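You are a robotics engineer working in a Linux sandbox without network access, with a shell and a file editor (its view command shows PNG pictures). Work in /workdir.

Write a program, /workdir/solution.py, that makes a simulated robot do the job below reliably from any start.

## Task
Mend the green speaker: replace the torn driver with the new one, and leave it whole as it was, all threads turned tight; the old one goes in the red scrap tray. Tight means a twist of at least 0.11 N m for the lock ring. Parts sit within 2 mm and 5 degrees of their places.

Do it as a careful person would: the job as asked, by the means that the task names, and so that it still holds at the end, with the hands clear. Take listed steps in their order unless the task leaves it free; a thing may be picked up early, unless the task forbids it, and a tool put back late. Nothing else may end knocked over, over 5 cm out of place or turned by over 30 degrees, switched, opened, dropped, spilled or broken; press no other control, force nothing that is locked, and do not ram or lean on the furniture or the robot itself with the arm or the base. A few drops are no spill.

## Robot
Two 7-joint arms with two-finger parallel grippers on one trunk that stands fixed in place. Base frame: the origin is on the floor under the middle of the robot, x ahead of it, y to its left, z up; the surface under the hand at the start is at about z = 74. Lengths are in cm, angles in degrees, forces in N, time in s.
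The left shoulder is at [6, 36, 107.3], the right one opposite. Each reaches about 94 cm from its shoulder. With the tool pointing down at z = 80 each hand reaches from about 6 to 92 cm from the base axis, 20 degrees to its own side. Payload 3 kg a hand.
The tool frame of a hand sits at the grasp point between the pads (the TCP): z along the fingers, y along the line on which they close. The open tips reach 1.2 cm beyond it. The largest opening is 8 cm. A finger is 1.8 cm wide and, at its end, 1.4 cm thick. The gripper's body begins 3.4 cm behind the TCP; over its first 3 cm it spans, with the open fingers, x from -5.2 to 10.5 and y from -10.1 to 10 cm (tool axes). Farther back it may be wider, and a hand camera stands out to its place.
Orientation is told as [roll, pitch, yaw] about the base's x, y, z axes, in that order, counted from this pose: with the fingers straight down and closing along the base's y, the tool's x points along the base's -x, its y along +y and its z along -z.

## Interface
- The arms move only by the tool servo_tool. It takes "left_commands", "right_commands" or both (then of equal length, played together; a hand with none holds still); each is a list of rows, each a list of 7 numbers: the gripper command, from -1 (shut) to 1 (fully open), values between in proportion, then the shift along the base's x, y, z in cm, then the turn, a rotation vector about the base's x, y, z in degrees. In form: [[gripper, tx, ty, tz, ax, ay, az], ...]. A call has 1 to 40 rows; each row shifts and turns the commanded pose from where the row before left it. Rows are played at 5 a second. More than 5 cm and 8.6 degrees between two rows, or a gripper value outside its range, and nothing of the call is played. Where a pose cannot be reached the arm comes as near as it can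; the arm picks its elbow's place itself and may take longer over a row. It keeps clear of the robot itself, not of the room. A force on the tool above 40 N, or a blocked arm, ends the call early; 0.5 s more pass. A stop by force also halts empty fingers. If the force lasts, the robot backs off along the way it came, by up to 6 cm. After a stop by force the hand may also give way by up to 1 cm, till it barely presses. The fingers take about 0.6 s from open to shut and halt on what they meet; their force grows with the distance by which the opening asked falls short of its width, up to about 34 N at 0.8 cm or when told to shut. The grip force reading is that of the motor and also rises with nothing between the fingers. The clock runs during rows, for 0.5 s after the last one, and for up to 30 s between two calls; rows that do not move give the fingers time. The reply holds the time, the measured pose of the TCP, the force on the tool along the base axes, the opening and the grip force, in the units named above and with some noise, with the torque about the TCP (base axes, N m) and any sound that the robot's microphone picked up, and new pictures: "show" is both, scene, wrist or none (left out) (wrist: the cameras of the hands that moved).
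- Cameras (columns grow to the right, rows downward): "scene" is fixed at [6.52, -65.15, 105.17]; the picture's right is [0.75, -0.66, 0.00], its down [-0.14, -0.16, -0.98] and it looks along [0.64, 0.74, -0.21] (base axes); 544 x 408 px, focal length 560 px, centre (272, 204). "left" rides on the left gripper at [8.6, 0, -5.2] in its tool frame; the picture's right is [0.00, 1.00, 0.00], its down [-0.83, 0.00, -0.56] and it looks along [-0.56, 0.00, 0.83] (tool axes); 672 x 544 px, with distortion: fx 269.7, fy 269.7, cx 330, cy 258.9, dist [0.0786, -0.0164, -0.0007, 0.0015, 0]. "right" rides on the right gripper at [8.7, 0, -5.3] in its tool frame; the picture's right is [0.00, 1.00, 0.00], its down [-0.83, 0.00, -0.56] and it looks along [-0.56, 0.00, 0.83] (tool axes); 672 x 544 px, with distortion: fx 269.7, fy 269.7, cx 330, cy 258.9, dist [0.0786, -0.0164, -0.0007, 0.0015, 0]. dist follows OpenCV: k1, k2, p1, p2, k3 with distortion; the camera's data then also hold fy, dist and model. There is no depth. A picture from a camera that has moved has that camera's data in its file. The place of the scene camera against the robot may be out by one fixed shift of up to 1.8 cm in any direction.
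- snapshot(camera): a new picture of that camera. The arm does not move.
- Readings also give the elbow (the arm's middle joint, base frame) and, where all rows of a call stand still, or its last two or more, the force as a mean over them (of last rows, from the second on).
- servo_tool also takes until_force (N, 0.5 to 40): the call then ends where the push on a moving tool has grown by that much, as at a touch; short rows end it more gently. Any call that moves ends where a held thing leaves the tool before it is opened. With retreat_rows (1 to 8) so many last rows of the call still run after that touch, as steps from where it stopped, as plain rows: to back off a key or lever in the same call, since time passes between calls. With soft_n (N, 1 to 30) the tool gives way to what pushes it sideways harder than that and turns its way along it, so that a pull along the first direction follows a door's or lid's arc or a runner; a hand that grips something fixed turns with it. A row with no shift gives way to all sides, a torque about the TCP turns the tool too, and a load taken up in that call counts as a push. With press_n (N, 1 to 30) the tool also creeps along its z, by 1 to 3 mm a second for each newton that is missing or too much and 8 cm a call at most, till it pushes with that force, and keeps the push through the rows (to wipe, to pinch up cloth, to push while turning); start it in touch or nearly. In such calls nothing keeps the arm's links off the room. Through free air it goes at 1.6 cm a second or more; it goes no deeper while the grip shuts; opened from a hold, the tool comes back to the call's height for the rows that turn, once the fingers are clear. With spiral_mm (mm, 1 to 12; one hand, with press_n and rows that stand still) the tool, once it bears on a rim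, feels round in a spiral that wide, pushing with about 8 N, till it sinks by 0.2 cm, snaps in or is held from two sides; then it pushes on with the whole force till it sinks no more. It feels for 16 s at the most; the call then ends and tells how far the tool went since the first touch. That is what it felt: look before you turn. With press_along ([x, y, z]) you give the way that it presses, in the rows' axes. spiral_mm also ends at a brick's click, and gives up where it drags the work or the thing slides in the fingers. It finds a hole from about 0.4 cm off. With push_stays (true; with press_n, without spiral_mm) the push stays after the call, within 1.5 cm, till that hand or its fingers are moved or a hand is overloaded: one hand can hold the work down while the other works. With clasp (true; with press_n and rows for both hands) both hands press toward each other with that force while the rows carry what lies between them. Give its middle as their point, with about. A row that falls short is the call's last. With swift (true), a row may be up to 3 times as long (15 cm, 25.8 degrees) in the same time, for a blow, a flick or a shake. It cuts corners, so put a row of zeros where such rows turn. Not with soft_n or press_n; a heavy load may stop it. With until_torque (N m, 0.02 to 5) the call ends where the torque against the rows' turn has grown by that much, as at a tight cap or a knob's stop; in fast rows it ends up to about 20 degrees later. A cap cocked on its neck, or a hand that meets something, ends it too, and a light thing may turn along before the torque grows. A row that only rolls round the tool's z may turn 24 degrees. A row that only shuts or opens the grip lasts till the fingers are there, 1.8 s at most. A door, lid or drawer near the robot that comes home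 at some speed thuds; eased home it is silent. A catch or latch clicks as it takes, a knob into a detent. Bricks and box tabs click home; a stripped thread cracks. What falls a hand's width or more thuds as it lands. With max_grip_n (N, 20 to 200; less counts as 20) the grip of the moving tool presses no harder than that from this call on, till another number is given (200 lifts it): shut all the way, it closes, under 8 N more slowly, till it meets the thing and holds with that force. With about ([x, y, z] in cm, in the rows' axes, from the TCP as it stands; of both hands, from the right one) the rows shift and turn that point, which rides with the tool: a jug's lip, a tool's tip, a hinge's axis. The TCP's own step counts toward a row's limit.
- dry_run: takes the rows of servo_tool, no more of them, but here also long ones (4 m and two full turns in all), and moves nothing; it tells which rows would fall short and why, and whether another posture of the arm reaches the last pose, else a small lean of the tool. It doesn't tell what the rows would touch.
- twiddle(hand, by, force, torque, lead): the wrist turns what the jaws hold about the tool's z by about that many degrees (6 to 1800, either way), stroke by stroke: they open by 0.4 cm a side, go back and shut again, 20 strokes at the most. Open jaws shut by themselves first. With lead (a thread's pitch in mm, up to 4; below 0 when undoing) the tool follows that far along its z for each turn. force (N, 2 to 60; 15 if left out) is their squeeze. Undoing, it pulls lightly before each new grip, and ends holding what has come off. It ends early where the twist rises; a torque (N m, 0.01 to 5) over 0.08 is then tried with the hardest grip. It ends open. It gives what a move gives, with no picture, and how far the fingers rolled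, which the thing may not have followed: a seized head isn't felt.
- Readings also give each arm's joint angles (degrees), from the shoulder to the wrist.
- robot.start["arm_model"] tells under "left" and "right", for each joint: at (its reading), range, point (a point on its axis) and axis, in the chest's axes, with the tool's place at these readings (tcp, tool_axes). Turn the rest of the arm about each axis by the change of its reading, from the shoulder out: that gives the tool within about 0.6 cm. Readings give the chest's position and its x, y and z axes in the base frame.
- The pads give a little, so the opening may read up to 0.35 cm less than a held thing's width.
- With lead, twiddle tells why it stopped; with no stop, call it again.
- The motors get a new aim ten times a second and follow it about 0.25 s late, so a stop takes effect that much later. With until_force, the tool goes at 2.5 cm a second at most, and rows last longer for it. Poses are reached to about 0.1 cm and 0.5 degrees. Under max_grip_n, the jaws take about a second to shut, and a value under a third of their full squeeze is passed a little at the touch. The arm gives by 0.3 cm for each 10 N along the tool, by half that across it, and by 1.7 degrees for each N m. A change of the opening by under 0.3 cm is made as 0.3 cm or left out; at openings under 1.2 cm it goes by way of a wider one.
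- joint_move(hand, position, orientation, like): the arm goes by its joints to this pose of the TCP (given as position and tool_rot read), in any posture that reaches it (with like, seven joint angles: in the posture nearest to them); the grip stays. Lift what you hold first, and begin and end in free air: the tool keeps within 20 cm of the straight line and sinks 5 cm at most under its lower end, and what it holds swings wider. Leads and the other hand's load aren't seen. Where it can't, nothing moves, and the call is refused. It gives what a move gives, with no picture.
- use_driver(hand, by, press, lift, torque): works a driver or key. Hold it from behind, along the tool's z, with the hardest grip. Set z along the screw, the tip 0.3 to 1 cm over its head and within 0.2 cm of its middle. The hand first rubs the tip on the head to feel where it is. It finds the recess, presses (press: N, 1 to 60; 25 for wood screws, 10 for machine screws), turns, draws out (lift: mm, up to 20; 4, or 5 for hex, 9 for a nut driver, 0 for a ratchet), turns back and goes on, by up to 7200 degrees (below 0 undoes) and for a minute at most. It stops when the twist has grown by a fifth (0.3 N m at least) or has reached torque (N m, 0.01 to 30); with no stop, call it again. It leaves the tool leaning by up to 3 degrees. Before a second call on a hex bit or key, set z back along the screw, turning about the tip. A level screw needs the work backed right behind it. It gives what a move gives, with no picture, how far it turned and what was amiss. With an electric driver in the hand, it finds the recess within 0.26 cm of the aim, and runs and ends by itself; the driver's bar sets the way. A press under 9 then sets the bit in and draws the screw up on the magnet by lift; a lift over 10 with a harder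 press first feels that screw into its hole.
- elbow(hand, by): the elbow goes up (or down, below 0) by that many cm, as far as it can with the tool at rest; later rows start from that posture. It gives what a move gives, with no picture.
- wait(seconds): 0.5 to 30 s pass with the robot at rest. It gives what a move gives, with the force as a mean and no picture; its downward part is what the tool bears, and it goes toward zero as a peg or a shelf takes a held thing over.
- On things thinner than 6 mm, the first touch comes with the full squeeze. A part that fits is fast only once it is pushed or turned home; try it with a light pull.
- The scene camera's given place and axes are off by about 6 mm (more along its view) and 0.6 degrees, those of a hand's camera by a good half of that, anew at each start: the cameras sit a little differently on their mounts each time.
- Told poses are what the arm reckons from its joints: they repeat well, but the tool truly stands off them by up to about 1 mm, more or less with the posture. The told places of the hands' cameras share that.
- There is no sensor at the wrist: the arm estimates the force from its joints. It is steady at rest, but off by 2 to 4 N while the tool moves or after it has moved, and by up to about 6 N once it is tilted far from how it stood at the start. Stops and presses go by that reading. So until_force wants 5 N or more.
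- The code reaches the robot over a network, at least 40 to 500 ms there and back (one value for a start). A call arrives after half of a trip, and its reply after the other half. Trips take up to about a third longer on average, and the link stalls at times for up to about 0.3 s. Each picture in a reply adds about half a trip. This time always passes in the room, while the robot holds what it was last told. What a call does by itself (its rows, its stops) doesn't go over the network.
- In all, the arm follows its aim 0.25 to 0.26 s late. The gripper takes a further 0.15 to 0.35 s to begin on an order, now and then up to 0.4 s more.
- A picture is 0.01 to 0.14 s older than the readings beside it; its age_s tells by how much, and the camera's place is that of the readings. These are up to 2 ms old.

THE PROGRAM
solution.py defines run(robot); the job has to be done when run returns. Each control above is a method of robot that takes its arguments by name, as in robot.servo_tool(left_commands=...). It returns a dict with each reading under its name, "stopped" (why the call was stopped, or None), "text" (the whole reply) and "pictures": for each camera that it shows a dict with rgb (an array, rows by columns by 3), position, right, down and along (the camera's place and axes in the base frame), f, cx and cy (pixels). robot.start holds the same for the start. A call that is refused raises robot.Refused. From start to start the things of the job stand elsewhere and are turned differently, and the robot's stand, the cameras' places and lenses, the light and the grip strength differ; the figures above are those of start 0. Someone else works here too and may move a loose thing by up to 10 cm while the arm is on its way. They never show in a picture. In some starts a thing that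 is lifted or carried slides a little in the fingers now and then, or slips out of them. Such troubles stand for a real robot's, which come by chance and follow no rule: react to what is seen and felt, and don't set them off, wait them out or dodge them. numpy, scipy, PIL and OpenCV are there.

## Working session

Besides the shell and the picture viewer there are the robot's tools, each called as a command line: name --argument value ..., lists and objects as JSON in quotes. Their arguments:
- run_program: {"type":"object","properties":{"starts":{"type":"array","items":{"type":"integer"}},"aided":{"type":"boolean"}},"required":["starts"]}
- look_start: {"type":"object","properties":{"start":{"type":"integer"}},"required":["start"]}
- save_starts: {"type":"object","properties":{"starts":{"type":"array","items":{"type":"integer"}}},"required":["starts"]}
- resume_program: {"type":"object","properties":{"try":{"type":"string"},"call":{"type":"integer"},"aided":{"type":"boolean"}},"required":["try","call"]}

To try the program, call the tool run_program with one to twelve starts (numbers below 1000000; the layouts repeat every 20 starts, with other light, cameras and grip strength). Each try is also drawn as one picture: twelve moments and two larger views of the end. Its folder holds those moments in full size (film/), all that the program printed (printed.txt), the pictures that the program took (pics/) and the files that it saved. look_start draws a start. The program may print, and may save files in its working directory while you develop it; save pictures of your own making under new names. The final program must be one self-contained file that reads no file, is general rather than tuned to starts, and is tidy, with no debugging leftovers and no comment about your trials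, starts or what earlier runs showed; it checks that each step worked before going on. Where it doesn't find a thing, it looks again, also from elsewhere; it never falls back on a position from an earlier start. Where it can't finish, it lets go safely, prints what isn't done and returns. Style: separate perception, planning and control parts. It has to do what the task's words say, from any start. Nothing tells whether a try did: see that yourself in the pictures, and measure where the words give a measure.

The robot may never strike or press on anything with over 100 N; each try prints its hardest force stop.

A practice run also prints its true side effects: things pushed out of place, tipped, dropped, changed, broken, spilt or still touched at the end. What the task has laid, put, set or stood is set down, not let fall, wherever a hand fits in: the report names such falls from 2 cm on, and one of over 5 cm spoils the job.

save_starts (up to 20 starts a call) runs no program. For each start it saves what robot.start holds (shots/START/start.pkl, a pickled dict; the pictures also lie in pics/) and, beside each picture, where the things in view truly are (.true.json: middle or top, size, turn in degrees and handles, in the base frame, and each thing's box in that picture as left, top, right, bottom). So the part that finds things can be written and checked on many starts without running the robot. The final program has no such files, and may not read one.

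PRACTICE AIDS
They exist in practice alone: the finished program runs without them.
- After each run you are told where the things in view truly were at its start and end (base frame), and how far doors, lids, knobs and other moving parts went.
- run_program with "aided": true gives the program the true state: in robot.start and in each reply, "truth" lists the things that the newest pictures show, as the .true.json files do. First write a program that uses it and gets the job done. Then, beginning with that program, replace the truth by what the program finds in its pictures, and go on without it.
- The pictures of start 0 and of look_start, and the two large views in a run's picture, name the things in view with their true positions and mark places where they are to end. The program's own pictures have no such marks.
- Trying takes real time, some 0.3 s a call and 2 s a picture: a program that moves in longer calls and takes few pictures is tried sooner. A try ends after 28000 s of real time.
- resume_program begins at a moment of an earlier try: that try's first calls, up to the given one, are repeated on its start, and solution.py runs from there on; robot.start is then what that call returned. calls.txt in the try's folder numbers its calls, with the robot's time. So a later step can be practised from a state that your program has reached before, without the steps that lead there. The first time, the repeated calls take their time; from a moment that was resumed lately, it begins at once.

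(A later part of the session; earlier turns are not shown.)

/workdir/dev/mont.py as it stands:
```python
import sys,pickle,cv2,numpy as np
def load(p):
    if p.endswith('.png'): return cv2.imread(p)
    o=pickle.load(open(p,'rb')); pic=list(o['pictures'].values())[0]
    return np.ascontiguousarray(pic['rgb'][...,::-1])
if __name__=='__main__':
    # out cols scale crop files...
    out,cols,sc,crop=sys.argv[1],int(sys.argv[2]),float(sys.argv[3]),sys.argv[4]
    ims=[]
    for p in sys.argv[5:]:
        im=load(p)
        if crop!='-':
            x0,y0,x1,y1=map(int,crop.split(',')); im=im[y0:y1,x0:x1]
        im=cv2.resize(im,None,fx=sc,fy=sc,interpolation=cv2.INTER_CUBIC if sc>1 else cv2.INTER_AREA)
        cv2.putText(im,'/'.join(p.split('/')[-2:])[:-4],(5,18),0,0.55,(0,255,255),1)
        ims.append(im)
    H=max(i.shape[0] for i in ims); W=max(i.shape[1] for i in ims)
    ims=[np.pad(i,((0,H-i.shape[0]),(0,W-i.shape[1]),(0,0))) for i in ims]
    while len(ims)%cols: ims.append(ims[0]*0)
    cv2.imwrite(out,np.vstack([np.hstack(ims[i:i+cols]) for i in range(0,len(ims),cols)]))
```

View /workdir/view/m1.png

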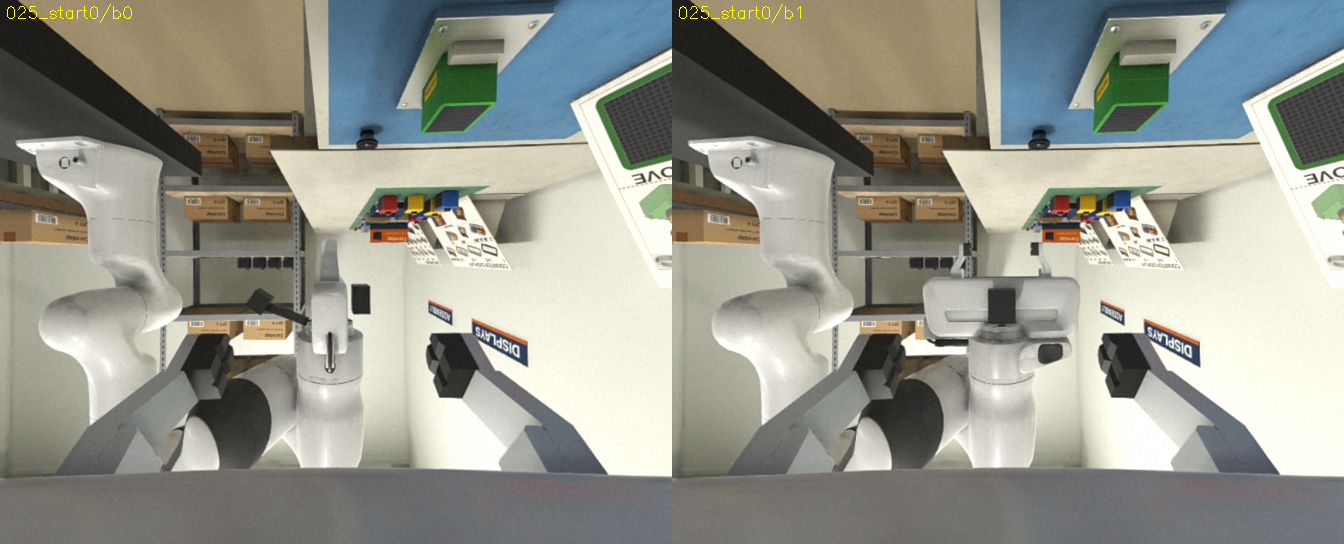

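```bash
cd /workdir; python3 - <<'E'
import json,glob,pickle,numpy as np
for s in range(20):
    T={}
    for f in glob.glob(f'/workdir/shots/{s}/pics/*.true.json'):
        d=json.load(open(f)); L=d if isinstance(d,list) else d.get('things',d)
        for t in L: T[t['name']]=t
    g=np.array(T['green grille']['centre'][:2]); t=T.get('leaflet')
    if t and s in (0,3,7,12,13,14,16,18): print(s,np.round(np.array(t['centre'][:2])-g,1),t['size'],t['yaw'],t.get('tilt'),t.get('foot_top_z'))
print(T.keys())
E
python3 dev/mont.py view/m1.png 2 1 - shots/14/pics/*right.png shots/14/pics/*scene.png shots/12/pics/*right.png shots/12/pics/*scene.png
```

```text
0 [32.4 11. ] [42.0, 19.3, 26.5] -100.0 0 [74.0, 100.5]
18 [25.8  3.6] [42.0, 19.3, 26.5] -91.0 0 [74.0, 100.5]
dict_keys(['new driver', 'green grille', 'scrap', 'red plug', 'red audio lead', 'red scrap tray'])
```

View /workdir/view/m1.png

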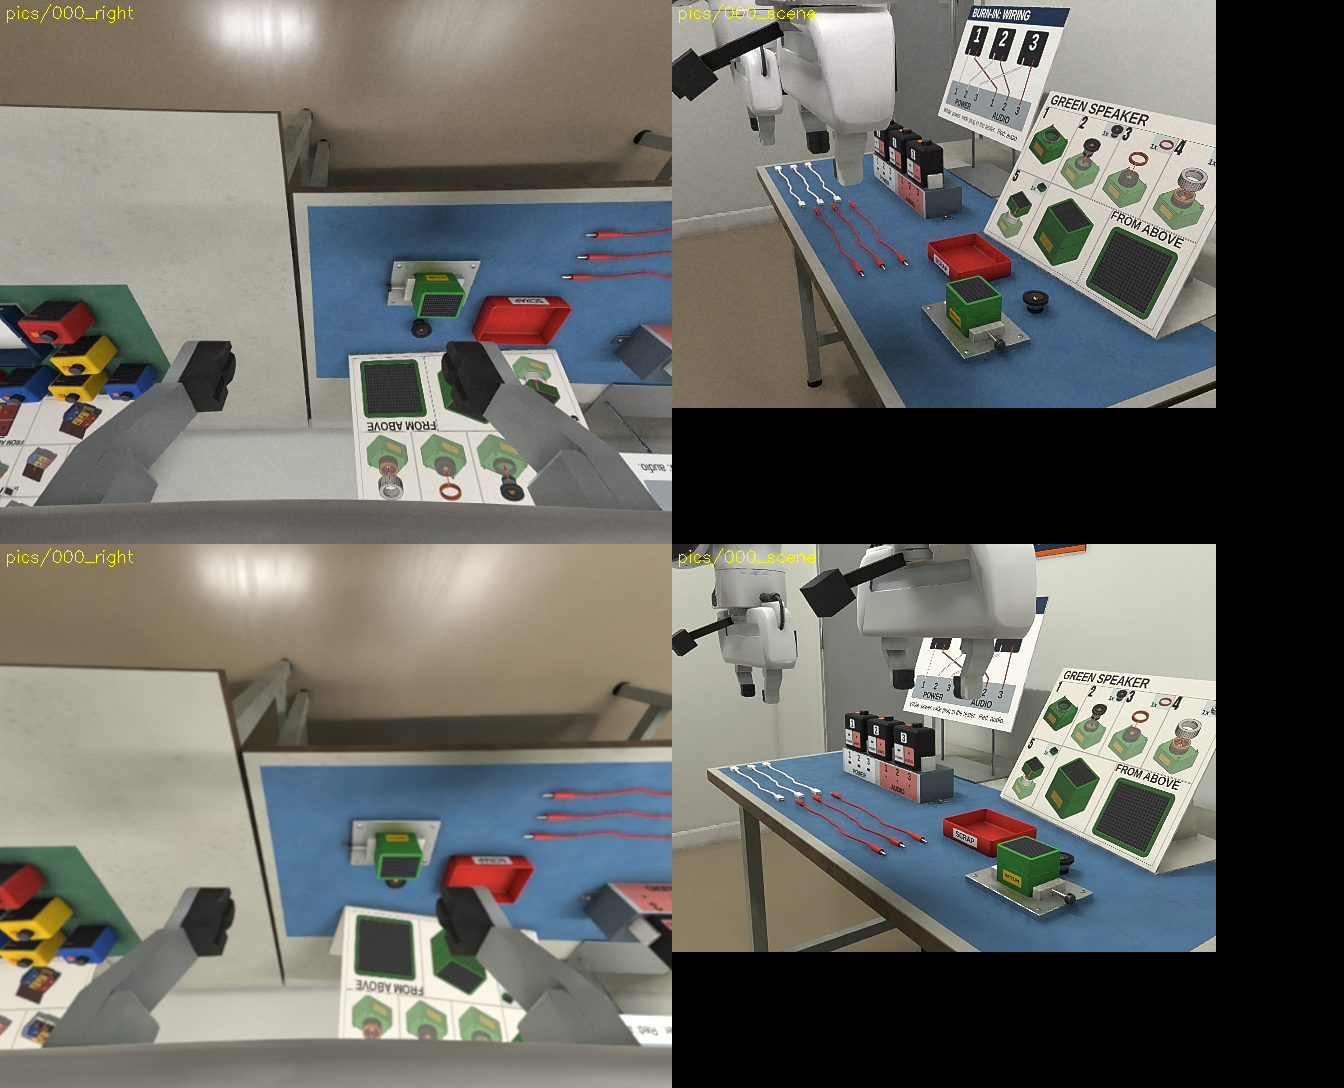

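```bash
mkdir -p /workdir/dev/p && cd /workdir && cat > dev/a1.py <<'E'
import numpy as np, cv2, pickle
from scipy.spatial.transform import Rotation as Rot
SH={'right':np.array([6,-36,107.3]),'left':np.array([6,36,107.3])}
def ori(yaw,pitch=0,roll=0): return Rot.from_euler('xyz',[roll,pitch,yaw],degrees=True)
class Arm:
    def __init__(s,robot,hand):
        s.r=robot; s.h=hand; s.g=1.0; s.sync(robot.start)
    def sync(s,o):
        s.last=o; s.p=np.array(o[s.h+'_position'],float); e=np.array(o[s.h+'_tool_rot'],float)
        J=o[s.h+'_joint angles']; az=np.degrees(np.arctan2(*(s.p-SH[s.h])[1::-1]))
        guess=(az-J[6]) if s.h=='right' else (az+J[6])
        e[2]+=360*np.round((guess-e[2])/360); s.e=e
        s.w=o[s.h+'_grip_width']; s.F=np.array(o[s.h+'_force'])
    def log(s,tag):
        o=s.last
        ex=[l[:110] for l in o['text'].split('\n') if not l.startswith(('left_','right_','time','chest','stops so','right joints','left joints'))]
        print(f"{o['time']:.0f}",tag,s.p.tolist(),np.round(s.e).tolist(),'F',s.F.tolist(),'w',s.w,o[s.h+'_gripper_force'],ex or '')
    def rows(s,rows,**k):
        o=s.r.servo_tool(**{s.h+'_commands':[[s.g]+list(map(float,r)) for r in rows]},**k); s.sync(o)
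        if ('left the tool' in o['text'] or 'reach' in o['text'] or 'heard' in o['text'] or (o['stopped'] and 'until_force' not in k)): s.log('  !')
        return o
    def go(s,p=None,r=None,step=3.,still=1,**k):
        p=s.p if p is None else np.array(p,float); e=s.e if r is None else np.array(r,float)
        d=p-s.p; n=int(max(1,np.ceil(np.linalg.norm(d)/step),np.ceil(np.linalg.norm(e-s.e)/8)))
        Rs=[Rot.from_euler('xyz',s.e+(e-s.e)*i/n,degrees=True) for i in range(n+1)]
        rows=[[*(d/n),*np.degrees((Rs[i+1]*Rs[i].inv()).as_rotvec())] for i in range(n)]+[[0]*6]*still
        while rows:
            o=s.rows(rows[:40],**k); rows=rows[40:]
            if o['stopped']: break
        return o
    def settle(s,p,tol=0.045,n=4):
        for i in range(n):
            d=np.array(p)-s.p
            if np.linalg.norm(d[:2])<tol and abs(d[2])<0.08: break
            s.rows([[*d,0,0,0],[0]*6])
    def grip(s,w,**k):
        s.g=float(np.clip(w/4-1,-1,1)); return s.rows([[0]*6]*2,**k)
    def touch(s,dz,f=6,step=0.12):
        n=int(np.ceil(dz/step)); return s.rows([[0,0,-dz/n,0,0,0]]*n,until_force=f)
    def travel(s,p,r,zs=85):
        z=max(zs,p[2])
        if s.p[2]<z-0.3: s.go([s.p[0],s.p[1],z])
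        s.go([p[0],p[1],z],r)
        if p[2]<z: s.go(p,r)
N=[0]
def snap(a,name,show=()):
    o=a.r.snapshot(camera=a.h); N[0]+=1
    pickle.dump(dict(o),open(f'{N[0]:02d}_{name}.pkl','wb'))
    T={t['name']:t for t in o['truth']}; KNOWN.update(T)
    if show: print('     T',name,'; '.join(f"{k[:9]} {t['centre']} y{t['yaw']:.0f} t{t['tilt']}" for k,t in T.items() if any(q in k for q in show)))
    return T
KNOWN={}
def pos(n): return np.array(KNOWN[n]['centre'])
def lean_for(h,pts):
    for L in (0,10,15,20,25,30):
        ok=True
        for p in pts:
            a=np.radians(L); d=np.linalg.norm((p-SH[h])[:2])-8.8*np.cos(a)-20.7*np.sin(a); z=p[2]+20.7*np.cos(a)-8.8*np.sin(a)-107.3
            ok&=np.hypot(d,z)<70.3
        if ok: return L
    return 30
def tipoff(e): return -1.2*Rot.from_euler('xyz',e,degrees=True).apply([0,0,-1])
def pick_round(a,name,ztip,e,wopen):
    c=pos(name); off=tipoff(e)
    a.grip(wopen); a.travel([c[0],c[1],ztip+6]+off,e); snap(a,'over_'+name.replace(' ','_'),[name]); c=pos(name)
    a.go([c[0],c[1],ztip+2]+off,e); snap(a,'near_'+name.replace(' ','_')); c=pos(name)
    a.go([c[0],c[1],ztip]+off,e); a.settle([c[0],c[1],ztip]+off); a.grip(0,max_grip_n=200); a.log('grip '+name); snap(a,'held_'+name.replace(' ','_'))
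def run(robot):
    a=Arm(robot,'right'); l=Arm(robot,'left')
    l.go([40,48,108],[0,0,0],step=4); a.sync(l.last)
    a.go([56,-8,102],[0,0,0],step=4); snap(a,'ov0',['new','tray'])
    S=pos('green grille')[:2]; P=lambda x,y,z:np.array([S[0]+x,S[1]+y,z]); print('S',S)
    a.go(P(0,-12,100),[0,15,20]); snap(a,'ov1',['new','tray'])
    a.go(P(2,0,90),[0,0,0]); snap(a,'cal0')
    a.go(P(3,0,90),[0,20,0]); snap(a,'cal1')
    a.go(P(0,0,88),[0,0,90]); snap(a,'cal2')
    a.go(P(0,0,88),[0,0,180]); snap(a,'cal3')
    a.go(P(0,0,85),[0,0,0]); snap(a,'cal4')
    nd=pos('new driver')[:2]-S
    spots=[q for q in [(-10.5,0),(-10.5,9),(-10.5,-9),(-2,-15),(-10.5,-17),(6,-15)] if np.linalg.norm(np.array(q)-nd)>8.5]
    gs,rs,ks=spots[:3]
    # grille
    a.go(P(0,0,79.4)); a.settle(P(0,0,79.4)); a.grip(0); a.log('grip grille'); snap(a,'held_grille0')
    for i in range(6):
        o=a.rows([[0,0,0.15,0,0,0]]*2+[[0]*6]*2); a.log('pull')
        if 'pop' in o['text']: break
    a.go(P(0,0,83.5)); snap(a,'lift_grille',['grille']); a.go(P(*gs,83.5)); a.go(P(*gs,76.6)); snap(a,'carry_grille',['grille']); a.touch(1.6); a.log('set grille'); a.grip(8); a.go(a.p+[0,0,6]); snap(a,'parked_grille',['grille'])
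    # ring
    a.grip(6.2); a.travel(P(0,0,84),[0,0,0]); snap(a,'ring0'); a.go(P(0,0,84),[0,0,180]); snap(a,'ring180'); a.go(P(0,0,84),[0,0,0])
    a.go(P(0,0,79.6)); a.settle(P(0,0,79.6)); a.grip(0); a.log('grip ring'); snap(a,'held_ring0')
    for i in range(3):
        o=robot.twiddle(hand='right',by=-1000,force=20,lead=-2); a.sync(o); a.log('undo')
        if 'come off' in o['text']: break
    a.g=-1; a.go(a.p+[0,0,2.2],step=0.5); a.go(None,[0,0,0]); snap(a,'lift_ring',['ring']); a.go(P(*rs,a.p[2])); a.go(P(*rs,76.5)); snap(a,'carry_ring',['ring']); a.touch(1.6); a.log('set ring'); a.grip(6.2); a.go(a.p+[0,0,6]); snap(a,'parked_ring',['ring'])
    # gasket
    a.grip(1.9); a.travel(P(0,1.65,83),[0,0,0],83); snap(a,'gasket0',['gasket','torn'])
    for i in range(6):
        a.go(P(0,1.65,81.1),[0,0,0]); a.settle(P(0,1.65,81.1)); a.touch(1.2,5,0.1); a.log('touch torn'); a.grip(0); a.log('grip gasket')
        if a.w>0.25:
            a.rows([[0,0,0,3,0,0]]*4+[[0,0,0.3,0,0,0]]*4,about=[0,-1.5,-1.2]); a.log('peel')
        snap(a,'peel',['gasket','torn'])
        if a.w>0.25 and pos('torn driver')[2]<78.05: break
        if a.w>0.25: a.go(P(0,1.65,81.5),[0,0,0]); a.go(P(0,1.65,80.6),step=0.3)
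        a.grip(1.9); a.go(a.p+[0,0,1])
    a.go(P(0,1.65,82.5),[0,0,0]); snap(a,'lift_gasket',['gasket']); a.go(P(ks[0],ks[1]+1.65,82.5)); a.go(P(ks[0],ks[1]+1.65,76.5)); snap(a,'carry_gasket',['gasket']); a.go(P(ks[0],ks[1]+1.65,75.55),step=0.3); a.log('set gasket'); a.grip(1.9); a.go(a.p+[0,0,6]); snap(a,'parked_gasket',['gasket'])
    # torn driver
    tr=pos('red scrap tray'); tr[2]=77.5
    b=a; L=lean_for('right',[tr+[-1,-2.5,0]]); tgt=tr+[-1,-2.5,0]
    if L>0:
        a.travel([45,-35,100],[0,0,0]); l.sync(a.last); b=l; tgt=tr+[-1,0,0]; L=lean_for('left',[P(0,0,79.8),tgt]); l.go(P(-5,5,92))
    e=[0,0,0] if L==0 else [0,L,-180]; print('torn by',b.h,L)
    pick_round(b,'torn driver',78.58,e,5.4); off=tipoff(e)
    b.go(b.p+[0,0,3.5],step=1); snap(b,'lift_torn',['torn']); b.go([tgt[0],tgt[1],82.1]+off); b.go([tgt[0],tgt[1],77.3]+off); snap(b,'carry_torn',['torn']); b.touch(1.6); b.log('set torn'); b.grip(5); b.go(b.p+[0,0,6]); snap(b,'parked_torn',['torn'])
    if b is l: l.travel([40,48,108],[0,0,0],95); a.sync(l.last); a.go(P(-5,-8,92))
    # new driver
    a.travel(P(0,0,86),[0,0,0]); snap(a,'empty',['new'])
    c=pos('new driver'); L=lean_for('right',[c+[0,0,1.7]]); e=[0,0,0] if L==0 else [0,L,180]; print('new',L); off=tipoff(e)
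    pick_round(a,'new driver',75.75,e,6.5)
    a.go(a.p+[0,0,5.8],step=1); snap(a,'lift_new',['new']); a.go(P(0,0,81.55)+off); snap(a,'carry_new',['new']); d=np.r_[S-pos('new driver')[:2],0]
    a.go(a.p+d+[0,0,-1]); a.touch(2.6); a.log('set new'); a.grip(5.2); a.go(a.p+[0,0,4]); snap(a,'seated_new',['new'])
    # gasket
    c=pos('orange gasket'); a.grip(1.9); a.travel([c[0],c[1]+1.65,81],[0,0,0],84); snap(a,'over_gasket',['gasket']); c=pos('orange gasket')
    a.go([c[0],c[1]+1.65,76]); a.settle([c[0],c[1]+1.65,76]); a.touch(1.2,5,0.1); a.log('mat'); a.go(a.p+[0,0,0.12]); a.grip(0); a.log('grip gasket'); snap(a,'held_gasket',['gasket'])
    a.go(a.p+[0,0,6.5],step=1); a.go(P(0,1.65,81.8)); snap(a,'carry_gasket2',['gasket']); d=np.r_[S-pos('orange gasket')[:2],0]; q=a.p+d+[0,0,-0.7]
    a.go(q); a.settle(q); a.touch(1.2,5,0.1); a.log('set gasket'); a.grip(1.9); a.go(a.p+[0,0,2]); snap(a,'seated_gasket',['gasket'])
    a.grip(2.6); a.go(P(0,0,81.2)); a.touch(1.0,10); a.log('press gasket'); a.go(a.p+[0,0,3]); snap(a,'pressed_gasket',['gasket','new'])
    # ring
    pick_round(a,'lock ring',74.4,[0,0,0],6.4)
    a.go(a.p+[0,0,6.5],step=1); a.go(P(0,0,82)); snap(a,'carry_ring2',['ring']); d=np.r_[S-pos('lock ring')[:2],0]; q=a.p+d+[0,0,-0.6]
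    a.go(q); a.settle(q); a.touch(1.8,8); a.log('set ring'); snap(a,'set_ring',['ring'])
    for i in range(3):
        o=robot.twiddle(hand='right',by=1000,force=20,lead=2,torque=0.2); a.sync(o); a.log('tighten')
        if 'torque asked' in o['text']: break
    a.g=0.6; a.go(a.p+[0,0,4]); a.go(None,[0,0,0]); snap(a,'tight',['ring'])
    # grille
    e=[0,0,(KNOWN['green grille']['yaw']+90+90)%180-90]
    pick_round(a,'green grille',74.45,e,8)
    a.go(a.p+[0,0,7.5],step=1); a.go(P(0,0,83),[0,0,0]); snap(a,'carry_grille2',['grille']); d=np.r_[S-pos('green grille')[:2],0]; q=a.p+d+[0,0,-1.6]
    a.go(q); a.settle(q); a.touch(2.5,8); a.log('set grille'); snap(a,'set_grille',['grille'])
    a.touch(1.2,25); a.log('push grille'); a.grip(8); a.go(a.p+[0,0,5]); snap(a,'end',['grille','ring','new','gasket'])
    a.go(P(-8,-10,98))
E
cp dev/a1.py solution.py
```

```text
(no output)
```

run_program --starts '[1,2,3,4]' --aided true

```text
start 1: the program ran to its end; ended at 452 s after 207 calls; force stops 0; side effects: none; picture: runs/026_start1/film.png
truly, at the start (base frame, cm): new driver middle [57.2, -11.6, 75.3], turned 22.0 degrees; green grille middle [54.5, 2.0, 79.0], turned -90.0 degrees; scrap top [62.5, 19.0, 74.4], turned -90.0 degrees; red plug middle [45.0, 25.2, 74.5], turned -180.0 degrees; red plug middle [49.0, 26.0, 74.5], turned -180.0 degrees; red plug middle [53.0, 25.6, 74.5], turned -180.0 degrees; red scrap tray middle [62.5, 19.0, 75.5], turned -90.0 degrees; red audio lead middle [45.0, 40.6, 74.2]; red audio lead middle [49.0, 41.4, 74.2]; red audio lead middle [53.0, 41.0, 74.2]; red plug middle [45.0, 56.0, 74.5], turned 0.0 degrees; red plug middle [49.0, 56.8, 74.5], turned 0.0 degrees; red plug middle [53.0, 56.4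, 74.5], turned 0.0 degrees
truly, at the end (base frame, cm): new driver middle [54.5, 2.0, 77.9], turned 22.0 degrees; green grille middle [54.5, 2.0, 79.0], turned -90.0 degrees; torn driver middle [61.3, 16.5, 75.7], turned -98.0 degrees; scrap top [62.5, 19.0, 74.4], turned -90.0 degrees; red plug middle [45.0, 56.0, 74.5], turned 0.0 degrees; red audio lead middle [45.0, 40.6, 74.2]; red audio lead middle [49.0, 41.4, 74.2]; red plug middle [49.0, 56.8, 74.5], turned 0.0 degrees; slim white plug middle [43.0, 62.0, 74.4], turned -180.0 degrees; slim white plug middle [47.0, 61.4, 74.4], turned -180.0 degrees; red audio lead middle [53.0, 41.0, 74.2]; red plug middle [53.0, 56.4, 74.5], turned 0.0 degrees; slim white plug middle [51.0, 61.8, 74.4], turned -180.0 degrees; red scrap tray middle [62.5, 19.0, 75.5], turned -90.0 degrees; red plug middle [45.0, 25.2, 74.5], turned -180.0 degrees; red plug middle [49.0, 26.0, 74.5], turned -180.0 degrees
d): the force on the tool changed by as much as was asked; the commanded pose now ']
282 grip gasket [44.0, -5.41, 75.36] [0.0, -0.0, -0.0] F [-3.5, -0.6, -0.2] w 0.45 39.9 
     T held_gasket orange ga [43.9, -7.1, 74.2] y-97 t0
     T carry_gasket2 orange ga [54.6, 2.0, 80.7] y-97 t0
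291 set gasket [54.49, 3.7, 80.52] [0.0, -0.0, -0.0] F [-1.2, -0.6, -0.2] w 0.45 39.5 ['stopped in row 9 (right hand): the force on the tool changed by as much as was asked; the commanded pose now l']
     T seated_gasket orange ga [54.5, 2.0, 79.2] y-97 t0
300 press gasket [54.52, 2.08, 80.69] [0.0, -0.0, -0.0] F [-2.2, -1.3, -1.3] w 2.66 0.0 ['stopped in row 9 (right hand): the force on the tool changed by as much as was asked; the commanded pose now l']
     T pressed_gasket new drive [54.5, 2.0, 77.9] y22 t0; orange ga [54.5, 2.0, 79.2] y-97 t0
     T over_lock_ring lock ring [44.0, 10.9, 74.8] y91 t0
314 grip lock ring [44.0, 10.85, 75.56] [0.0, 0.0, -0.0] F [0.5, 1.1, 0.6] w 4.53 40.1 
     T carry_ring2 lock ring [54.4, 1.9, 81.3] y91 t0
327 set ring [54.58, 2.08, 80.05] [-0.0, 0.0, 0.0] F [-2.5, -0.2, -1.2] w 4.53 39.7 ['stopped in row 13 (right hand): the force on the tool changed by as much as was asked; the commanded pose now ']
     T set_ring lock ring [54.5, 2.0, 79.3] y91 t0
407 tighten [54.52, 2.06, 79.55] [0.0, 1.0, 66.0] F [-0.8, -2.3, -1.6] w 8.0 0.1 ['fingers rolled: 822.0', 'strokes: 8', 'stopped: the twist at the wrist rose to the torque asked for']
     T tight lock ring [54.5, 2.0, 78.9] y-9 t0
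     T over_green_grille green gri [44.0, 1.9, 75.1] y-90 t0
429 grip green grille [44.01, 1.9, 75.63] [0.0, 0.0, -0.0] F [-2.6, -1.1, -2.3] w 6.59 39.6 
     T carry_grille2 green gri [54.5, 1.9, 82.5] y-90 t0
443 set grille [54.55, 2.15, 79.56] [0.0, 0.0, -0.0] F [-1.1, -1.0, -0.2] w 6.59 40.0 ['stopped in row 21 (right hand): the force on the tool changed by as much as was asked; the commanded pose now ']
     T set_grille green gri [54.5, 2.1, 79.1] y-90 t0
446   ! [54.54, 2.09, 79.43] [0.0, -0.0, -0.0] F [-1.1, -1.0, 0.4] w 6.59 39.9 ['heard: snap', 'stopped in row 10 (right hand): the force on the tool changed by as much as was asked; the commanded pose now ']
446 push grille [54.54, 2.09, 79.43] [0.0, -0.0, -0.0] F [-1.1, -1.0, 0.4] w 6.59 39.9 ['heard: snap', 'stopped in row 10 (right hand): the force on the tool changed by as much as was asked; the commanded pose now ']
     T end new drive [54.5, 2.0, 77.9] y22 t0; green gri [54.5, 2.0, 79.0] y-90 t0

start 2: the program ran to its end; ended at 430 s after 200 calls; force stops 0; side effects: none; picture: runs/026_start2/film.png
truly, at the start (base frame, cm): new driver middle [58.5, -14.8, 75.3], turned -70.0 degrees; green grille middle [64.5, 2.0, 79.0], turned -90.0 degrees; scrap top [72.5, 19.0, 74.4], turned -90.0 degrees; red plug middle [59.0, 26.0, 74.5], turned -180.0 degrees; red audio lead middle [59.0, 41.4, 74.2]; red plug middle [63.0, 25.6, 74.5], turned -180.0 degrees; red audio lead middle [63.0, 41.0, 74.2]; red audio lead middle [55.0, 40.6, 74.2]; red plug middle [55.0, 25.2, 74.5], turned -180.0 degrees; red scrap tray middle [72.5, 19.0, 75.5], turned -90.0 degrees; red plug middle [55.0, 56.0, 74.5], turned 0.0 degrees; red plug middle [63.0, 56.4, 74.5], turned 0.0 degrees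; red plug middle [59.0, 56.8, 74.5], turned 0.0 degrees; slim white plug middle [57.0, 61.4, 74.4], turned -180.0 degrees; slim white plug middle [61.0, 61.8, 74.4], turned -180.0 degrees; slim white plug middle [53.0, 62.0, 74.4], turned -180.0 degrees
truly, at the end (base frame, cm): green grille middle [64.5, 2.0, 79.0], turned -90.0 degrees; torn driver middle [71.5, 18.9, 75.7], turned -90.0 degrees; scrap top [72.5, 19.0, 74.4], turned -90.0 degrees; red audio lead middle [55.0, 40.6, 74.2]; red scrap tray middle [72.5, 19.0, 75.5], turned -90.0 degrees; red audio lead middle [59.0, 41.4, 74.2]; red plug middle [55.0, 25.2, 74.5], turned -180.0 degrees; red audio lead middle [63.0, 41.0, 74.2]; red plug middle [59.0, 26.0, 74.5], turned -180.0 degrees; red plug middle [63.0, 25.6, 74.5], turned -180.0 degrees
 y-91 t0
261 mat [54.0, -5.35, 75.22] [-0.0, -0.0, -0.0] F [1.0, 0.3, 0.0] w 1.89 0.0 ['stopped in row 10 (right hand): the force on the tool changed by as much as was asked; the commanded pose now ']
264 grip gasket [54.02, -5.34, 75.33] [-0.0, -0.0, -0.0] F [0.5, 0.1, 0.5] w 0.44 37.9 
     T held_gasket orange ga [54.0, -7.0, 74.2] y-91 t0
     T carry_gasket2 orange ga [64.5, 2.0, 80.8] y-91 t0
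273 set gasket [64.54, 3.71, 80.47] [-0.0, -0.0, -0.0] F [0.7, 1.0, 0.6] w 0.44 38.1 ['stopped in row 12 (right hand): the force on the tool changed by as much as was asked; the commanded pose now ']
     T seated_gasket orange ga [64.5, 2.0, 79.3] y-92 t2
282 press gasket [64.54, 2.03, 80.67] [-0.0, -0.0, -0.0] F [-2.0, 1.2, 6.4] w 2.63 0.0 
     T pressed_gasket new drive [64.4, 2.0, 77.9] y-71 t0; orange ga [64.5, 2.0, 79.2] y-92 t1
     T over_lock_ring lock ring [54.1, 11.0, 74.8] y90 t0
300 grip lock ring [54.02, 11.04, 75.58] [-0.0, -0.0, -0.0] F [-1.1, 1.7, -1.0] w 4.51 38.0 
     T carry_ring2 lock ring [64.6, 2.0, 81.2] y90 t0
314 set ring [64.57, 2.02, 80.58] [-0.0, -0.0, -0.0] F [-0.9, 0.5, -0.2] w 4.51 37.4 ['stopped in row 12 (right hand): the force on the tool changed by as much as was asked; the commanded pose now ']
     T set_ring lock ring [64.6, 2.0, 79.8] y90 t0
390 tighten [64.44, 2.04, 80.05] [-0.0, 0.0, 22.0] F [0.2, 1.2, -1.0] w 6.92 0.0 ['fingers rolled: 923.0', 'strokes: 8', 'stopped: the twist at the wrist rose to the torque asked for']
     T tight lock ring [64.5, 2.0, 78.9] y-113 t0
     T over_green_grille green gri [54.0, 1.9, 75.1] y-90 t0
409 grip green grille [54.05, 1.93, 75.67] [0.0, 0.0, 0.0] F [-2.7, 0.3, 0.6] w 6.59 38.5 
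     T carry_grille2 green gri [64.4, 2.0, 82.5] y-90 t0
421 set grille [64.63, 2.05, 79.58] [0.0, 0.0, 0.0] F [-0.2, 0.5, 0.3] w 6.59 37.8 ['stopped in row 21 (right hand): the force on the tool changed by as much as was asked; the commanded pose now ']
     T set_grille green gri [64.5, 2.0, 79.1] y-90 t0
424   ! [64.59, 2.06, 79.45] [0.0, -0.0, 0.0] F [-0.2, 0.4, 1.5] w 6.59 37.7 ['heard: snap', 'stopped in row 10 (right hand): the force on the tool changed by as much as was asked; the commanded pose now ']
424 push grille [64.59, 2.06, 79.45] [0.0, -0.0, 0.0] F [-0.2, 0.4, 1.5] w 6.59 37.7 ['heard: snap', 'stopped in row 10 (right hand): the force on the tool changed by as much as was asked; the commanded pose now ']
     T end new drive [64.5, 2.0, 77.9] y-83 t0; green gri [64.5, 2.0, 79.0] y-90 t0

start 3: the program ran to its end; ended at 461 s after 207 calls; force stops 0; side effects: none; picture: runs/026_start3/film.png
truly, at the start (base frame, cm): new driver middle [78.6, -18.4, 75.3], turned -180.0 degrees; green grille middle [69.5, -8.0, 79.0], turned -90.0 degrees; scrap top [77.5, 9.0, 74.4], turned -90.0 degrees; red plug middle [64.0, 16.0, 74.5], turned -180.0 degrees; red plug middle [60.0, 15.2, 74.5], turned -180.0 degrees; red plug middle [68.0, 15.6, 74.5], turned -180.0 degrees; red audio lead middle [60.0, 30.6, 74.2]; red audio lead middle [64.0, 31.4, 74.2]; red audio lead middle [68.0, 31.0, 74.2]; red scrap tray middle [77.5, 9.0, 75.5], turned -90.0 degrees; red plug middle [60.0, 46.0, 74.5], turned 0.0 degrees; red plug middle [64.0, 46.8, 74.5], turned 0.0 degrees; red plug middle [68.0, 46.4, 74.5], turned 0.0 degrees
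truly, at the end (base frame, cm): green grille middle [69.5, -8.0, 79.0], turned -90.0 degrees; torn driver middle [76.5, 9.0, 75.7], turned -95.0 degrees; scrap top [77.5, 9.0, 74.4], turned -90.0 degrees; slim white plug middle [58.0, 52.0, 74.4], turned -180.0 degrees; red scrap tray middle [77.5, 9.0, 75.5], turned -90.0 degrees; red plug middle [60.0, 46.0, 74.5], turned 0.0 degrees; slim white plug middle [62.0, 51.4, 74.4], turned -180.0 degrees; red plug middle [60.0, 15.2, 74.5], turned -180.0 degrees; red plug middle [64.0, 16.0, 74.5], turned -180.0 degrees; red plug middle [68.0, 15.6, 74.5], turned -180.0 degrees; slim white plug middle [66.0, 51.8, 74.4], turned -180.0 degrees; red audio lead middle [60.0, 30.6, 74.2]; red plug middle [68.0, 46.4, 74.5], turned 0.0 degrees; red audio lead middle [64.0, 31.4, 74.2]
at [58.82, -15.3, 75.29] [0.0, -0.0, -0.0] F [0.3, -0.4, 0.0] w 1.85 0.0 ['stopped in row 11 (right hand): the force on the tool changed by as much as was asked; the commanded pose now ']
299 grip gasket [58.81, -15.29, 75.38] [0.0, -0.0, 0.0] F [0.5, -0.2, -0.3] w 0.45 42.1 
     T held_gasket orange ga [58.7, -16.9, 74.2] y-98 t0
     T carry_gasket2 orange ga [69.4, -8.0, 80.6] y-98 t0
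311 set gasket [69.54, -6.37, 80.55] [0.0, -0.0, 0.0] F [-0.2, 1.1, 0.6] w 0.45 42.3 ['stopped in row 10 (right hand): the force on the tool changed by as much as was asked; the commanded pose now ']
     T seated_gasket orange ga [69.5, -8.0, 79.2] y-98 t1
319 press gasket [69.52, -7.98, 80.71] [0.0, -0.0, 0.0] F [-3.0, -0.5, 8.1] w 2.66 0.3 
     T pressed_gasket new drive [69.6, -8.0, 77.9] y-180 t0; orange ga [69.5, -8.0, 79.2] y-98 t0
     T over_lock_ring lock ring [58.9, 1.0, 74.8] y90 t0
334 grip lock ring [58.9, 1.03, 75.61] [-0.0, 0.0, -0.0] F [-0.4, 0.0, 0.9] w 4.54 42.4 
     T carry_ring2 lock ring [69.5, -8.0, 81.2] y90 t0
346 set ring [69.6, -8.0, 80.99] [0.0, 0.0, 0.0] F [-0.5, 0.2, -0.2] w 4.54 41.5 ['stopped in row 8 (right hand): the force on the tool changed by as much as was asked; the commanded pose now l']
     T set_ring lock ring [69.6, -8.0, 80.2] y90 t2
426 tighten [69.57, -7.94, 80.55] [0.0, 0.0, -12.0] F [0.1, -0.1, -0.1] w 6.91 0.2 ['fingers rolled: 959.0', 'strokes: 8', 'stopped: the twist at the wrist rose to the torque asked for']
     T tight lock ring [69.5, -8.0, 78.9] y-147 t0
     T over_green_grille green gri [59.0, -8.1, 75.1] y-90 t0
440 grip green grille [59.02, -8.12, 75.65] [0.0, 0.0, -0.0] F [-1.1, 0.8, -1.6] w 6.61 41.6 
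     T carry_grille2 green gri [69.6, -8.0, 82.5] y-90 t0
452 set grille [69.58, -7.95, 79.6] [-0.0, 0.0, 0.0] F [0.0, 0.5, 0.3] w 6.61 41.7 ['stopped in row 20 (right hand): the force on the tool changed by as much as was asked; the commanded pose now ']
     T set_grille green gri [69.5, -8.0, 79.1] y-90 t0
456   ! [69.53, -7.94, 79.46] [-0.0, -0.0, 0.0] F [0.4, 1.8, 0.3] w 6.61 41.9 ['heard: snap', 'stopped in row 10 (right hand): the force on the tool changed by as much as was asked; the commanded pose now ']
456 push grille [69.53, -7.94, 79.46] [-0.0, -0.0, 0.0] F [0.4, 1.8, 0.3] w 6.61 41.9 ['heard: snap', 'stopped in row 10 (right hand): the force on the tool changed by as much as was asked; the commanded pose now ']
     T end new drive [69.5, -8.0, 77.9] y176 t0; green gri [69.5, -8.0, 79.0] y-90 t0

start 4: the program ran to its end; ended at 351 s after 187 calls; force stops 1, the hardest at 40 N; side effects: none; picture: runs/026_start4/film.png
truly, at the start (base frame, cm): new driver middle [56.0, -30.1, 75.3], turned 36.0 degrees; green grille middle [54.5, -13.0, 79.0], turned -90.0 degrees; scrap top [62.5, 4.0, 74.4], turned -90.0 degrees; red plug middle [45.0, 10.2, 74.5], turned 180.0 degrees; red plug middle [49.0, 11.0, 74.5], turned 180.0 degrees; red plug middle [53.0, 10.6, 74.5], turned 180.0 degrees; red scrap tray middle [62.5, 4.0, 75.5], turned -90.0 degrees; red audio lead middle [45.0, 25.6, 74.2]; red audio lead middle [49.0, 26.4, 74.2]; red audio lead middle [53.0, 26.0, 74.2]
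truly, at the end (base frame, cm): new driver middle [60.5, -4.9, 75.5], turned -162.0 degrees; orange gasket middle [54.5, -13.0, 79.2], turned -84.0 degrees; lock ring middle [54.5, -13.0, 78.9], turned 93.0 degrees; green grille middle [44.1, -12.9, 75.1], turned -90.0 degrees; torn driver middle [54.5, -13.0, 77.9], turned -84.0 degrees; scrap top [62.5, 3.4, 74.4], turned -90.0 degrees; slim white plug middle [43.0, 47.0, 74.4], turned 180.0 degrees; slim white plug middle [47.0, 46.4, 74.4], turned 180.0 degrees; red plug middle [45.0, 41.0, 74.5], turned 0.0 degrees; red plug middle [49.0, 41.8, 74.5], turned 0.0 degrees; slim white plug middle [51.0, 46.8, 74.4], turned 180.0 degrees; red plug middle [53.0, 41.4, 74.5], turned 0.0 degrees; red scrap tray middle [62.5, 3.4, 75.5], turned -90.0 degrees; red audio lead middle [45.0, 25.6, 74.2]; red plug middle [45.0, 10.2, 74.5], turned 180.0 degrees; red audio lead middle [49.0, 26.4, 74.2]
.6] y37 t0
     T over_gasket orange ga [44.1, -22.0, 74.2] y-85 t0
211 mat [44.15, -20.38, 75.2] [0.0, 0.0, 0.0] F [-0.6, 0.2, 1.3] w 1.86 0.0 ['stopped in row 9 (right hand): the force on the tool changed by as much as was asked; the commanded pose now l']
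214 grip gasket [44.14, -20.38, 75.3] [0.0, 0.0, 0.0] F [-0.3, 1.1, 0.8] w 0.44 38.1 
     T held_gasket orange ga [44.2, -22.0, 74.2] y-83 t0
     T carry_gasket2 orange ga [54.6, -12.9, 80.7] y-83 t0
224 set gasket [54.46, -11.32, 80.43] [0.0, 0.0, 0.0] F [1.2, 1.7, 3.0] w 0.44 38.4 ['stopped in row 9 (right hand): the force on the tool changed by as much as was asked; the commanded pose now l']
     T seated_gasket orange ga [54.5, -13.0, 79.2] y-84 t1
232 press gasket [54.49, -13.0, 80.65] [0.0, 0.0, 0.0] F [0.3, 0.7, 0.6] w 2.56 0.1 ['stopped in row 9 (right hand): the force on the tool changed by as much as was asked; the commanded pose now l']
     T pressed_gasket new drive [60.5, -4.9, 75.5] y-162 t67; orange ga [54.5, -13.0, 79.2] y-84 t1
     T over_lock_ring lock ring [44.0, -4.1, 74.8] y91 t0
243 grip lock ring [44.0, -4.08, 75.6] [0.0, 0.0, -0.0] F [0.6, 1.1, 1.1] w 4.52 38.2 
     T carry_ring2 lock ring [54.5, -13.0, 81.2] y91 t0
253 set ring [54.49, -12.99, 80.11] [0.0, 0.0, -0.0] F [0.0, 0.5, 3.2] w 4.52 38.7 ['stopped in row 13 (right hand): the force on the tool changed by as much as was asked; the commanded pose now ']
     T set_ring lock ring [54.5, -13.0, 79.3] y91 t0
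316 tighten [54.46, -13.0, 79.64] [0.0, -0.0, 48.0] F [-0.4, 1.1, 1.1] w 6.92 0.1 ['fingers rolled: 705.0', 'strokes: 7', 'stopped: the twist at the wrist rose to the torque asked for']
     T tight lock ring [54.5, -13.0, 78.9] y93 t0
     T over_green_grille green gri [44.0, -13.0, 75.1] y-90 t0
333 grip green grille [43.99, -12.96, 75.72] [0.0, -0.0, -0.0] F [0.0, -0.1, 0.2] w 6.6 37.7 
335   ! [44.02, -12.99, 79.98] [0.0, 0.0, 0.0] F [0.2, -0.4, 0.3] w 1.98 0.0 ['stopped in row 5 (right hand): the held thing left the tool; the commanded pose is now the measured one']
     T carry_grille2 green gri [44.1, -12.9, 75.1] y-90 t0
343 set grille [64.94, -13.11, 78.88] [0.0, 0.0, 0.0] F [-0.1, -0.1, 0.5] w 0.0 28.0 
     T set_grille green gri [44.1, -12.9, 75.1] y-90 t0
346 push grille [64.88, -13.12, 77.69] [0.0, 0.0, 0.0] F [0.6, 1.5, 2.1] w 0.0 28.4 
     T end new drive [60.5, -4.9, 75.5] y-162 t67; orange ga [54.5, -13.0, 79.2] y-84 t1; lock ring [54.5, -13.0, 78.9] y93 t0; green gri [44.1, -12.9, 75.1] y-90 t0
```

```bash
cd /workdir; sed -e "s/the force on the tool changed by as much as was asked; the commanded pose now[^']*/TOUCH/; s/; the commanded pose is now the measured one//; s/(right hand)//" runs/026_start4/printed.txt | cut -c1-190 | head -48; for s in 1 2 3; do grep -E "pull|peel|undo" runs/026_start$s/printed.txt | cut -c1-150; done
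```

```text
     T ov0 new drive [56.0, -30.1, 75.3] y36 t0; red scrap [62.5, 4.0, 75.5] y-90 t0
S [ 54.5 -13. ]
     T ov1 new drive [56.0, -30.1, 75.3] y36 t0; red scrap [62.5, 4.0, 75.5] y-90 t0
28 grip grille [54.51, -12.99, 79.39] [-0.0, 0.0, 0.0] F [0.2, 0.8, 0.4] w 6.56 37.8 
30 pull [54.5, -12.99, 79.39] [-0.0, 0.0, 0.0] F [2.4, 2.1, -6.7] w 6.56 37.4 
31 pull [54.5, -12.99, 79.39] [-0.0, 0.0, 0.0] F [4.9, 3.5, -13.8] w 6.56 38.2 
32   ! [54.52, -12.97, 80.31] [-0.0, 0.0, 0.0] F [0.4, 0.0, -0.1] w 6.56 37.8 ['heard: pop']
32 pull [54.52, -12.97, 80.31] [-0.0, 0.0, 0.0] F [0.4, 0.0, -0.1] w 6.56 37.8 ['heard: pop']
     T lift_grille green gri [54.5, -13.0, 83.1] y-90 t0
     T carry_grille green gri [44.0, -13.0, 76.1] y-90 t0
40 set grille [44.05, -13.03, 75.6] [-0.0, 0.0, 0.0] F [0.7, 0.5, 1.6] w 6.6 37.7 ['stopped in row 10 : TOUCH']
     T parked_grille green gri [44.0, -13.0, 75.1] y-90 t0
63 grip ring [54.54, -12.98, 79.57] [-0.0, -0.0, 0.0] F [-0.8, 1.0, -0.2] w 4.52 37.5 
116 undo [54.42, -12.98, 80.7] [0.0, 0.0, 260.0] F [1.3, 1.0, -1.1] w 4.56 17.9 ['fingers rolled: -800.0', 'strokes: 5', 'stopped: it has come off its thread and is still held']
     T lift_ring lock ring [54.4, -13.0, 82.1] y91 t1
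     T carry_ring lock ring [44.0, -4.0, 75.7] y91 t1
131 set ring [44.02, -4.07, 75.63] [0.0, 0.0, 0.0] F [0.3, 0.6, 1.4] w 4.52 36.9 ['stopped in row 12 : TOUCH']
     T parked_ring lock ring [44.0, -4.1, 74.8] y91 t0
     T gasket0 orange ga [54.5, -13.0, 79.2] y-90 t0; torn driv [54.5, -13.0, 77.9] y-90 t0
147 touch torn [54.59, -11.37, 80.42] [0.0, 0.0, -0.0] F [0.0, 0.2, 1.5] w 1.92 0.0 ['stopped in row 9 : TOUCH']
149 grip gasket [54.58, -11.37, 80.43] [0.0, 0.0, -0.0] F [-0.2, 0.3, 1.2] w 0.44 38.3 
151 peel [54.53, -11.62, 81.94] [12.0, 0.0, 0.0] F [0.3, 0.8, -1.5] w 0.42 37.8 
     T peel orange ga [54.6, -13.0, 80.5] y-86 t7; torn driv [54.5, -13.0, 77.9] y-87 t0
     T lift_gasket orange ga [54.6, -13.0, 81.4] y-86 t5
     T carry_gasket orange ga [44.1, -21.9, 75.4] y-86 t5
157 set gasket [44.04, -20.39, 75.54] [0.0, -0.0, -0.0] F [-0.9, 0.4, 2.2] w 0.44 38.1 
     T parked_gasket orange ga [44.1, -22.0, 74.2] y-85 t0
torn by right 0
     T over_torn_driver torn driv [54.5, -13.0, 77.9] y-87 t0
170 grip torn driver [54.45, -13.0, 79.79] [-0.0, -0.0, -0.0] F [0.5, -0.1, 1.4] w 3.64 37.7 
171   ! [54.47, -12.91, 83.31] [-0.0, -0.0, -0.0] F [1.2, 0.4, -0.7] w 0.0 28.1 ['stopped in row 5 : the held thing left the tool']
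     T lift_torn torn driv [54.4, -13.0, 77.9] y-83 t0
     T carry_torn 
178 set torn [61.46, 1.46, 76.97] [-0.0, -0.0, -0.0] F [0.8, 0.3, 1.2] w 0.0 27.9 
     T parked_torn 
     T empty new drive [56.0, -30.1, 75.3] y36 t0
new 0
     T over_new_driver new drive [56.0, -30.1, 75.3] y36 t0
193 grip new driver [55.99, -30.08, 76.93] [-0.0, -0.0, 0.0] F [-0.4, -0.5, 1.3] w 3.66 38.5 
     T lift_new new drive [56.0, -30.1, 81.1] y36 t1
     T carry_new new drive [54.5, -13.1, 81.2] y36 t1
199   ! [54.44, -12.99, 82.16] [0.0, 0.0, 0.0] F [0.3, 0.6, 1.2] w 3.66 38.3 ['stopped in row 2 : the force on the tool passed its limit at 40 N (the readings are from after the']
200 set new [54.46, -12.99, 82.16] [0.0, 0.0, 0.0] F [-0.1, 0.3, 0.5] w 3.66 37.9 ['stopped in row 4 : TOUCH']
     T seated_new new drive [54.4, -13.0, 80.6] y37 t0
     T over_gasket orange ga [44.1, -22.0, 74.2] y-85 t0
211 mat [44.15, -20.38, 75.2] [0.0, 0.0, 0.0] F [-0.6, 0.2, 1.3] w 1.86 0.0 ['stopped in row 9 : TOUCH']
214 grip gasket [44.14, -20.38, 75.3] [0.0, 0.0, 0.0] F [-0.3, 1.1, 0.8] w 0.44 38.1 
     T held_gasket orange ga [44.2, -22.0, 74.2] y-83 t0
31 pull [54.48, 2.02, 79.71] [-0.0, 0.0, 0.0] F [-1.9, -1.2, 0.1] w 6.58 40.2 
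32 pull [54.5, 1.99, 79.99] [-0.0, 0.0, 0.0] F [-2.2, -1.2, -0.5] w 6.58 40.2 
34 pull [54.51, 2.03, 80.24] [-0.0, 0.0, 0.0] F [-2.2, -1.1, -0.7] w 6.58 40.3 
36 pull [54.49, 2.0, 80.62] [-0.0, 0.0, 0.0] F [-2.8, -1.4, -1.2] w 6.58 40.4 
37 pull [54.51, 2.02, 80.84] [-0.0, 0.0, 0.0] F [-2.7, -1.4, -1.8] w 6.58 39.7 
39 pull [54.5, 2.0, 81.16] [-0.0, 0.0, 0.0] F [-1.9, -2.1, -2.1] w 6.58 39.6 
135 undo [54.44, 2.07, 80.64] [1.0, -0.0, 264.0] F [-1.2, 0.2, -0.6] w 4.56 18.6 ['fingers rolled: -801.0', 'strokes: 6', 'stopped: it has come off it
171 peel [54.54, 3.33, 82.01] [12.0, -0.0, 0.0] F [0.4, -1.0, -0.6] w 0.42 39.4 
     T peel orange ga [54.5, 1.9, 80.5] y-93 t8; torn driv [54.5, 2.1, 79.1] y-93 t5
185 peel [54.52, 3.4, 81.99] [12.0, -0.0, 0.0] F [-1.5, 0.1, -2.3] w 0.45 40.2 
     T peel orange ga [54.5, 2.0, 80.5] y-94 t7; torn driv [54.5, 2.1, 79.1] y-95 t4
205 peel [54.46, 3.36, 82.0] [12.0, -0.0, 0.0] F [-1.4, 0.2, -3.0] w 0.45 40.1 
     T peel orange ga [54.4, 1.9, 80.5] y-95 t7; torn driv [54.6, 2.0, 77.9] y-95 t0
30 pull [64.52, 2.06, 79.44] [-0.0, 0.0, 0.0] F [1.4, 3.2, -3.3] w 6.59 38.2 
32 pull [64.53, 2.02, 80.02] [-0.0, 0.0, 0.0] F [0.8, 0.4, 0.1] w 6.59 38.2 ['heard: pop']
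119 undo [64.51, 1.99, 80.65] [0.0, 0.0, 250.0] F [-0.5, 0.8, -0.9] w 4.55 18.7 ['fingers rolled: -790.0', 'strokes: 5', 'stopped: it has come off its
153 peel [64.5, 3.42, 81.93] [12.0, -0.0, 0.0] F [-0.3, 0.6, 1.5] w 0.44 38.1 
     T peel orange ga [64.5, 2.1, 80.5] y-89 t8; torn driv [64.5, 2.1, 79.1] y-90 t5
166 peel [64.53, 3.38, 81.92] [12.0, -0.0, 0.0] F [-2.1, 0.0, 0.0] w 0.44 37.9 
     T peel orange ga [64.6, 2.0, 80.6] y-90 t10; torn driv [64.5, 2.0, 77.9] y-90 t0
35 pull [69.54, -7.95, 79.45] [0.0, -0.0, 0.0] F [2.9, 2.9, -6.5] w 6.57 42.0 
37 pull [69.54, -7.95, 79.46] [0.0, 0.0, 0.0] F [5.7, 4.3, -12.2] w 6.57 41.3 
38 pull [69.54, -7.94, 80.38] [0.0, -0.0, 0.0] F [-1.1, 1.4, -0.1] w 6.57 41.3 ['heard: pop']
93 undo [69.53, -8.01, 79.58] [0.0, -1.0, 24.0] F [-0.4, 0.6, 0.4] w 7.99 0.0 ['fingers rolled: -23.0', 'strokes: 2', 'stopped: it turns too hard, or 
95 undo [69.51, -7.97, 79.62] [0.0, -1.0, 23.0] F [0.0, 0.4, -0.9] w 5.65 0.0 ['fingers rolled: 0.0', 'strokes: 0', 'stopped: the grip shut on nothing
158 undo [69.53, -7.9, 80.67] [0.0, 1.0, 244.0] F [-0.1, 0.4, -0.7] w 4.55 20.1 ['fingers rolled: -761.0', 'strokes: 6', 'stopped: it has come off its
190 peel [69.52, -6.64, 82.06] [12.0, 0.0, 0.0] F [0.0, 0.2, -0.9] w 0.41 41.6 
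     T peel orange ga [69.4, -8.0, 80.5] y-93 t8; torn driv [69.5, -7.9, 79.1] y-94 t4
203 peel [69.47, -6.63, 82.04] [12.0, 0.0, 0.0] F [1.0, 0.4, -0.4] w 0.43 42.4 
     T peel orange ga [69.4, -8.0, 80.5] y-95 t7; torn driv [69.5, -7.9, 77.9] y-95 t0
```

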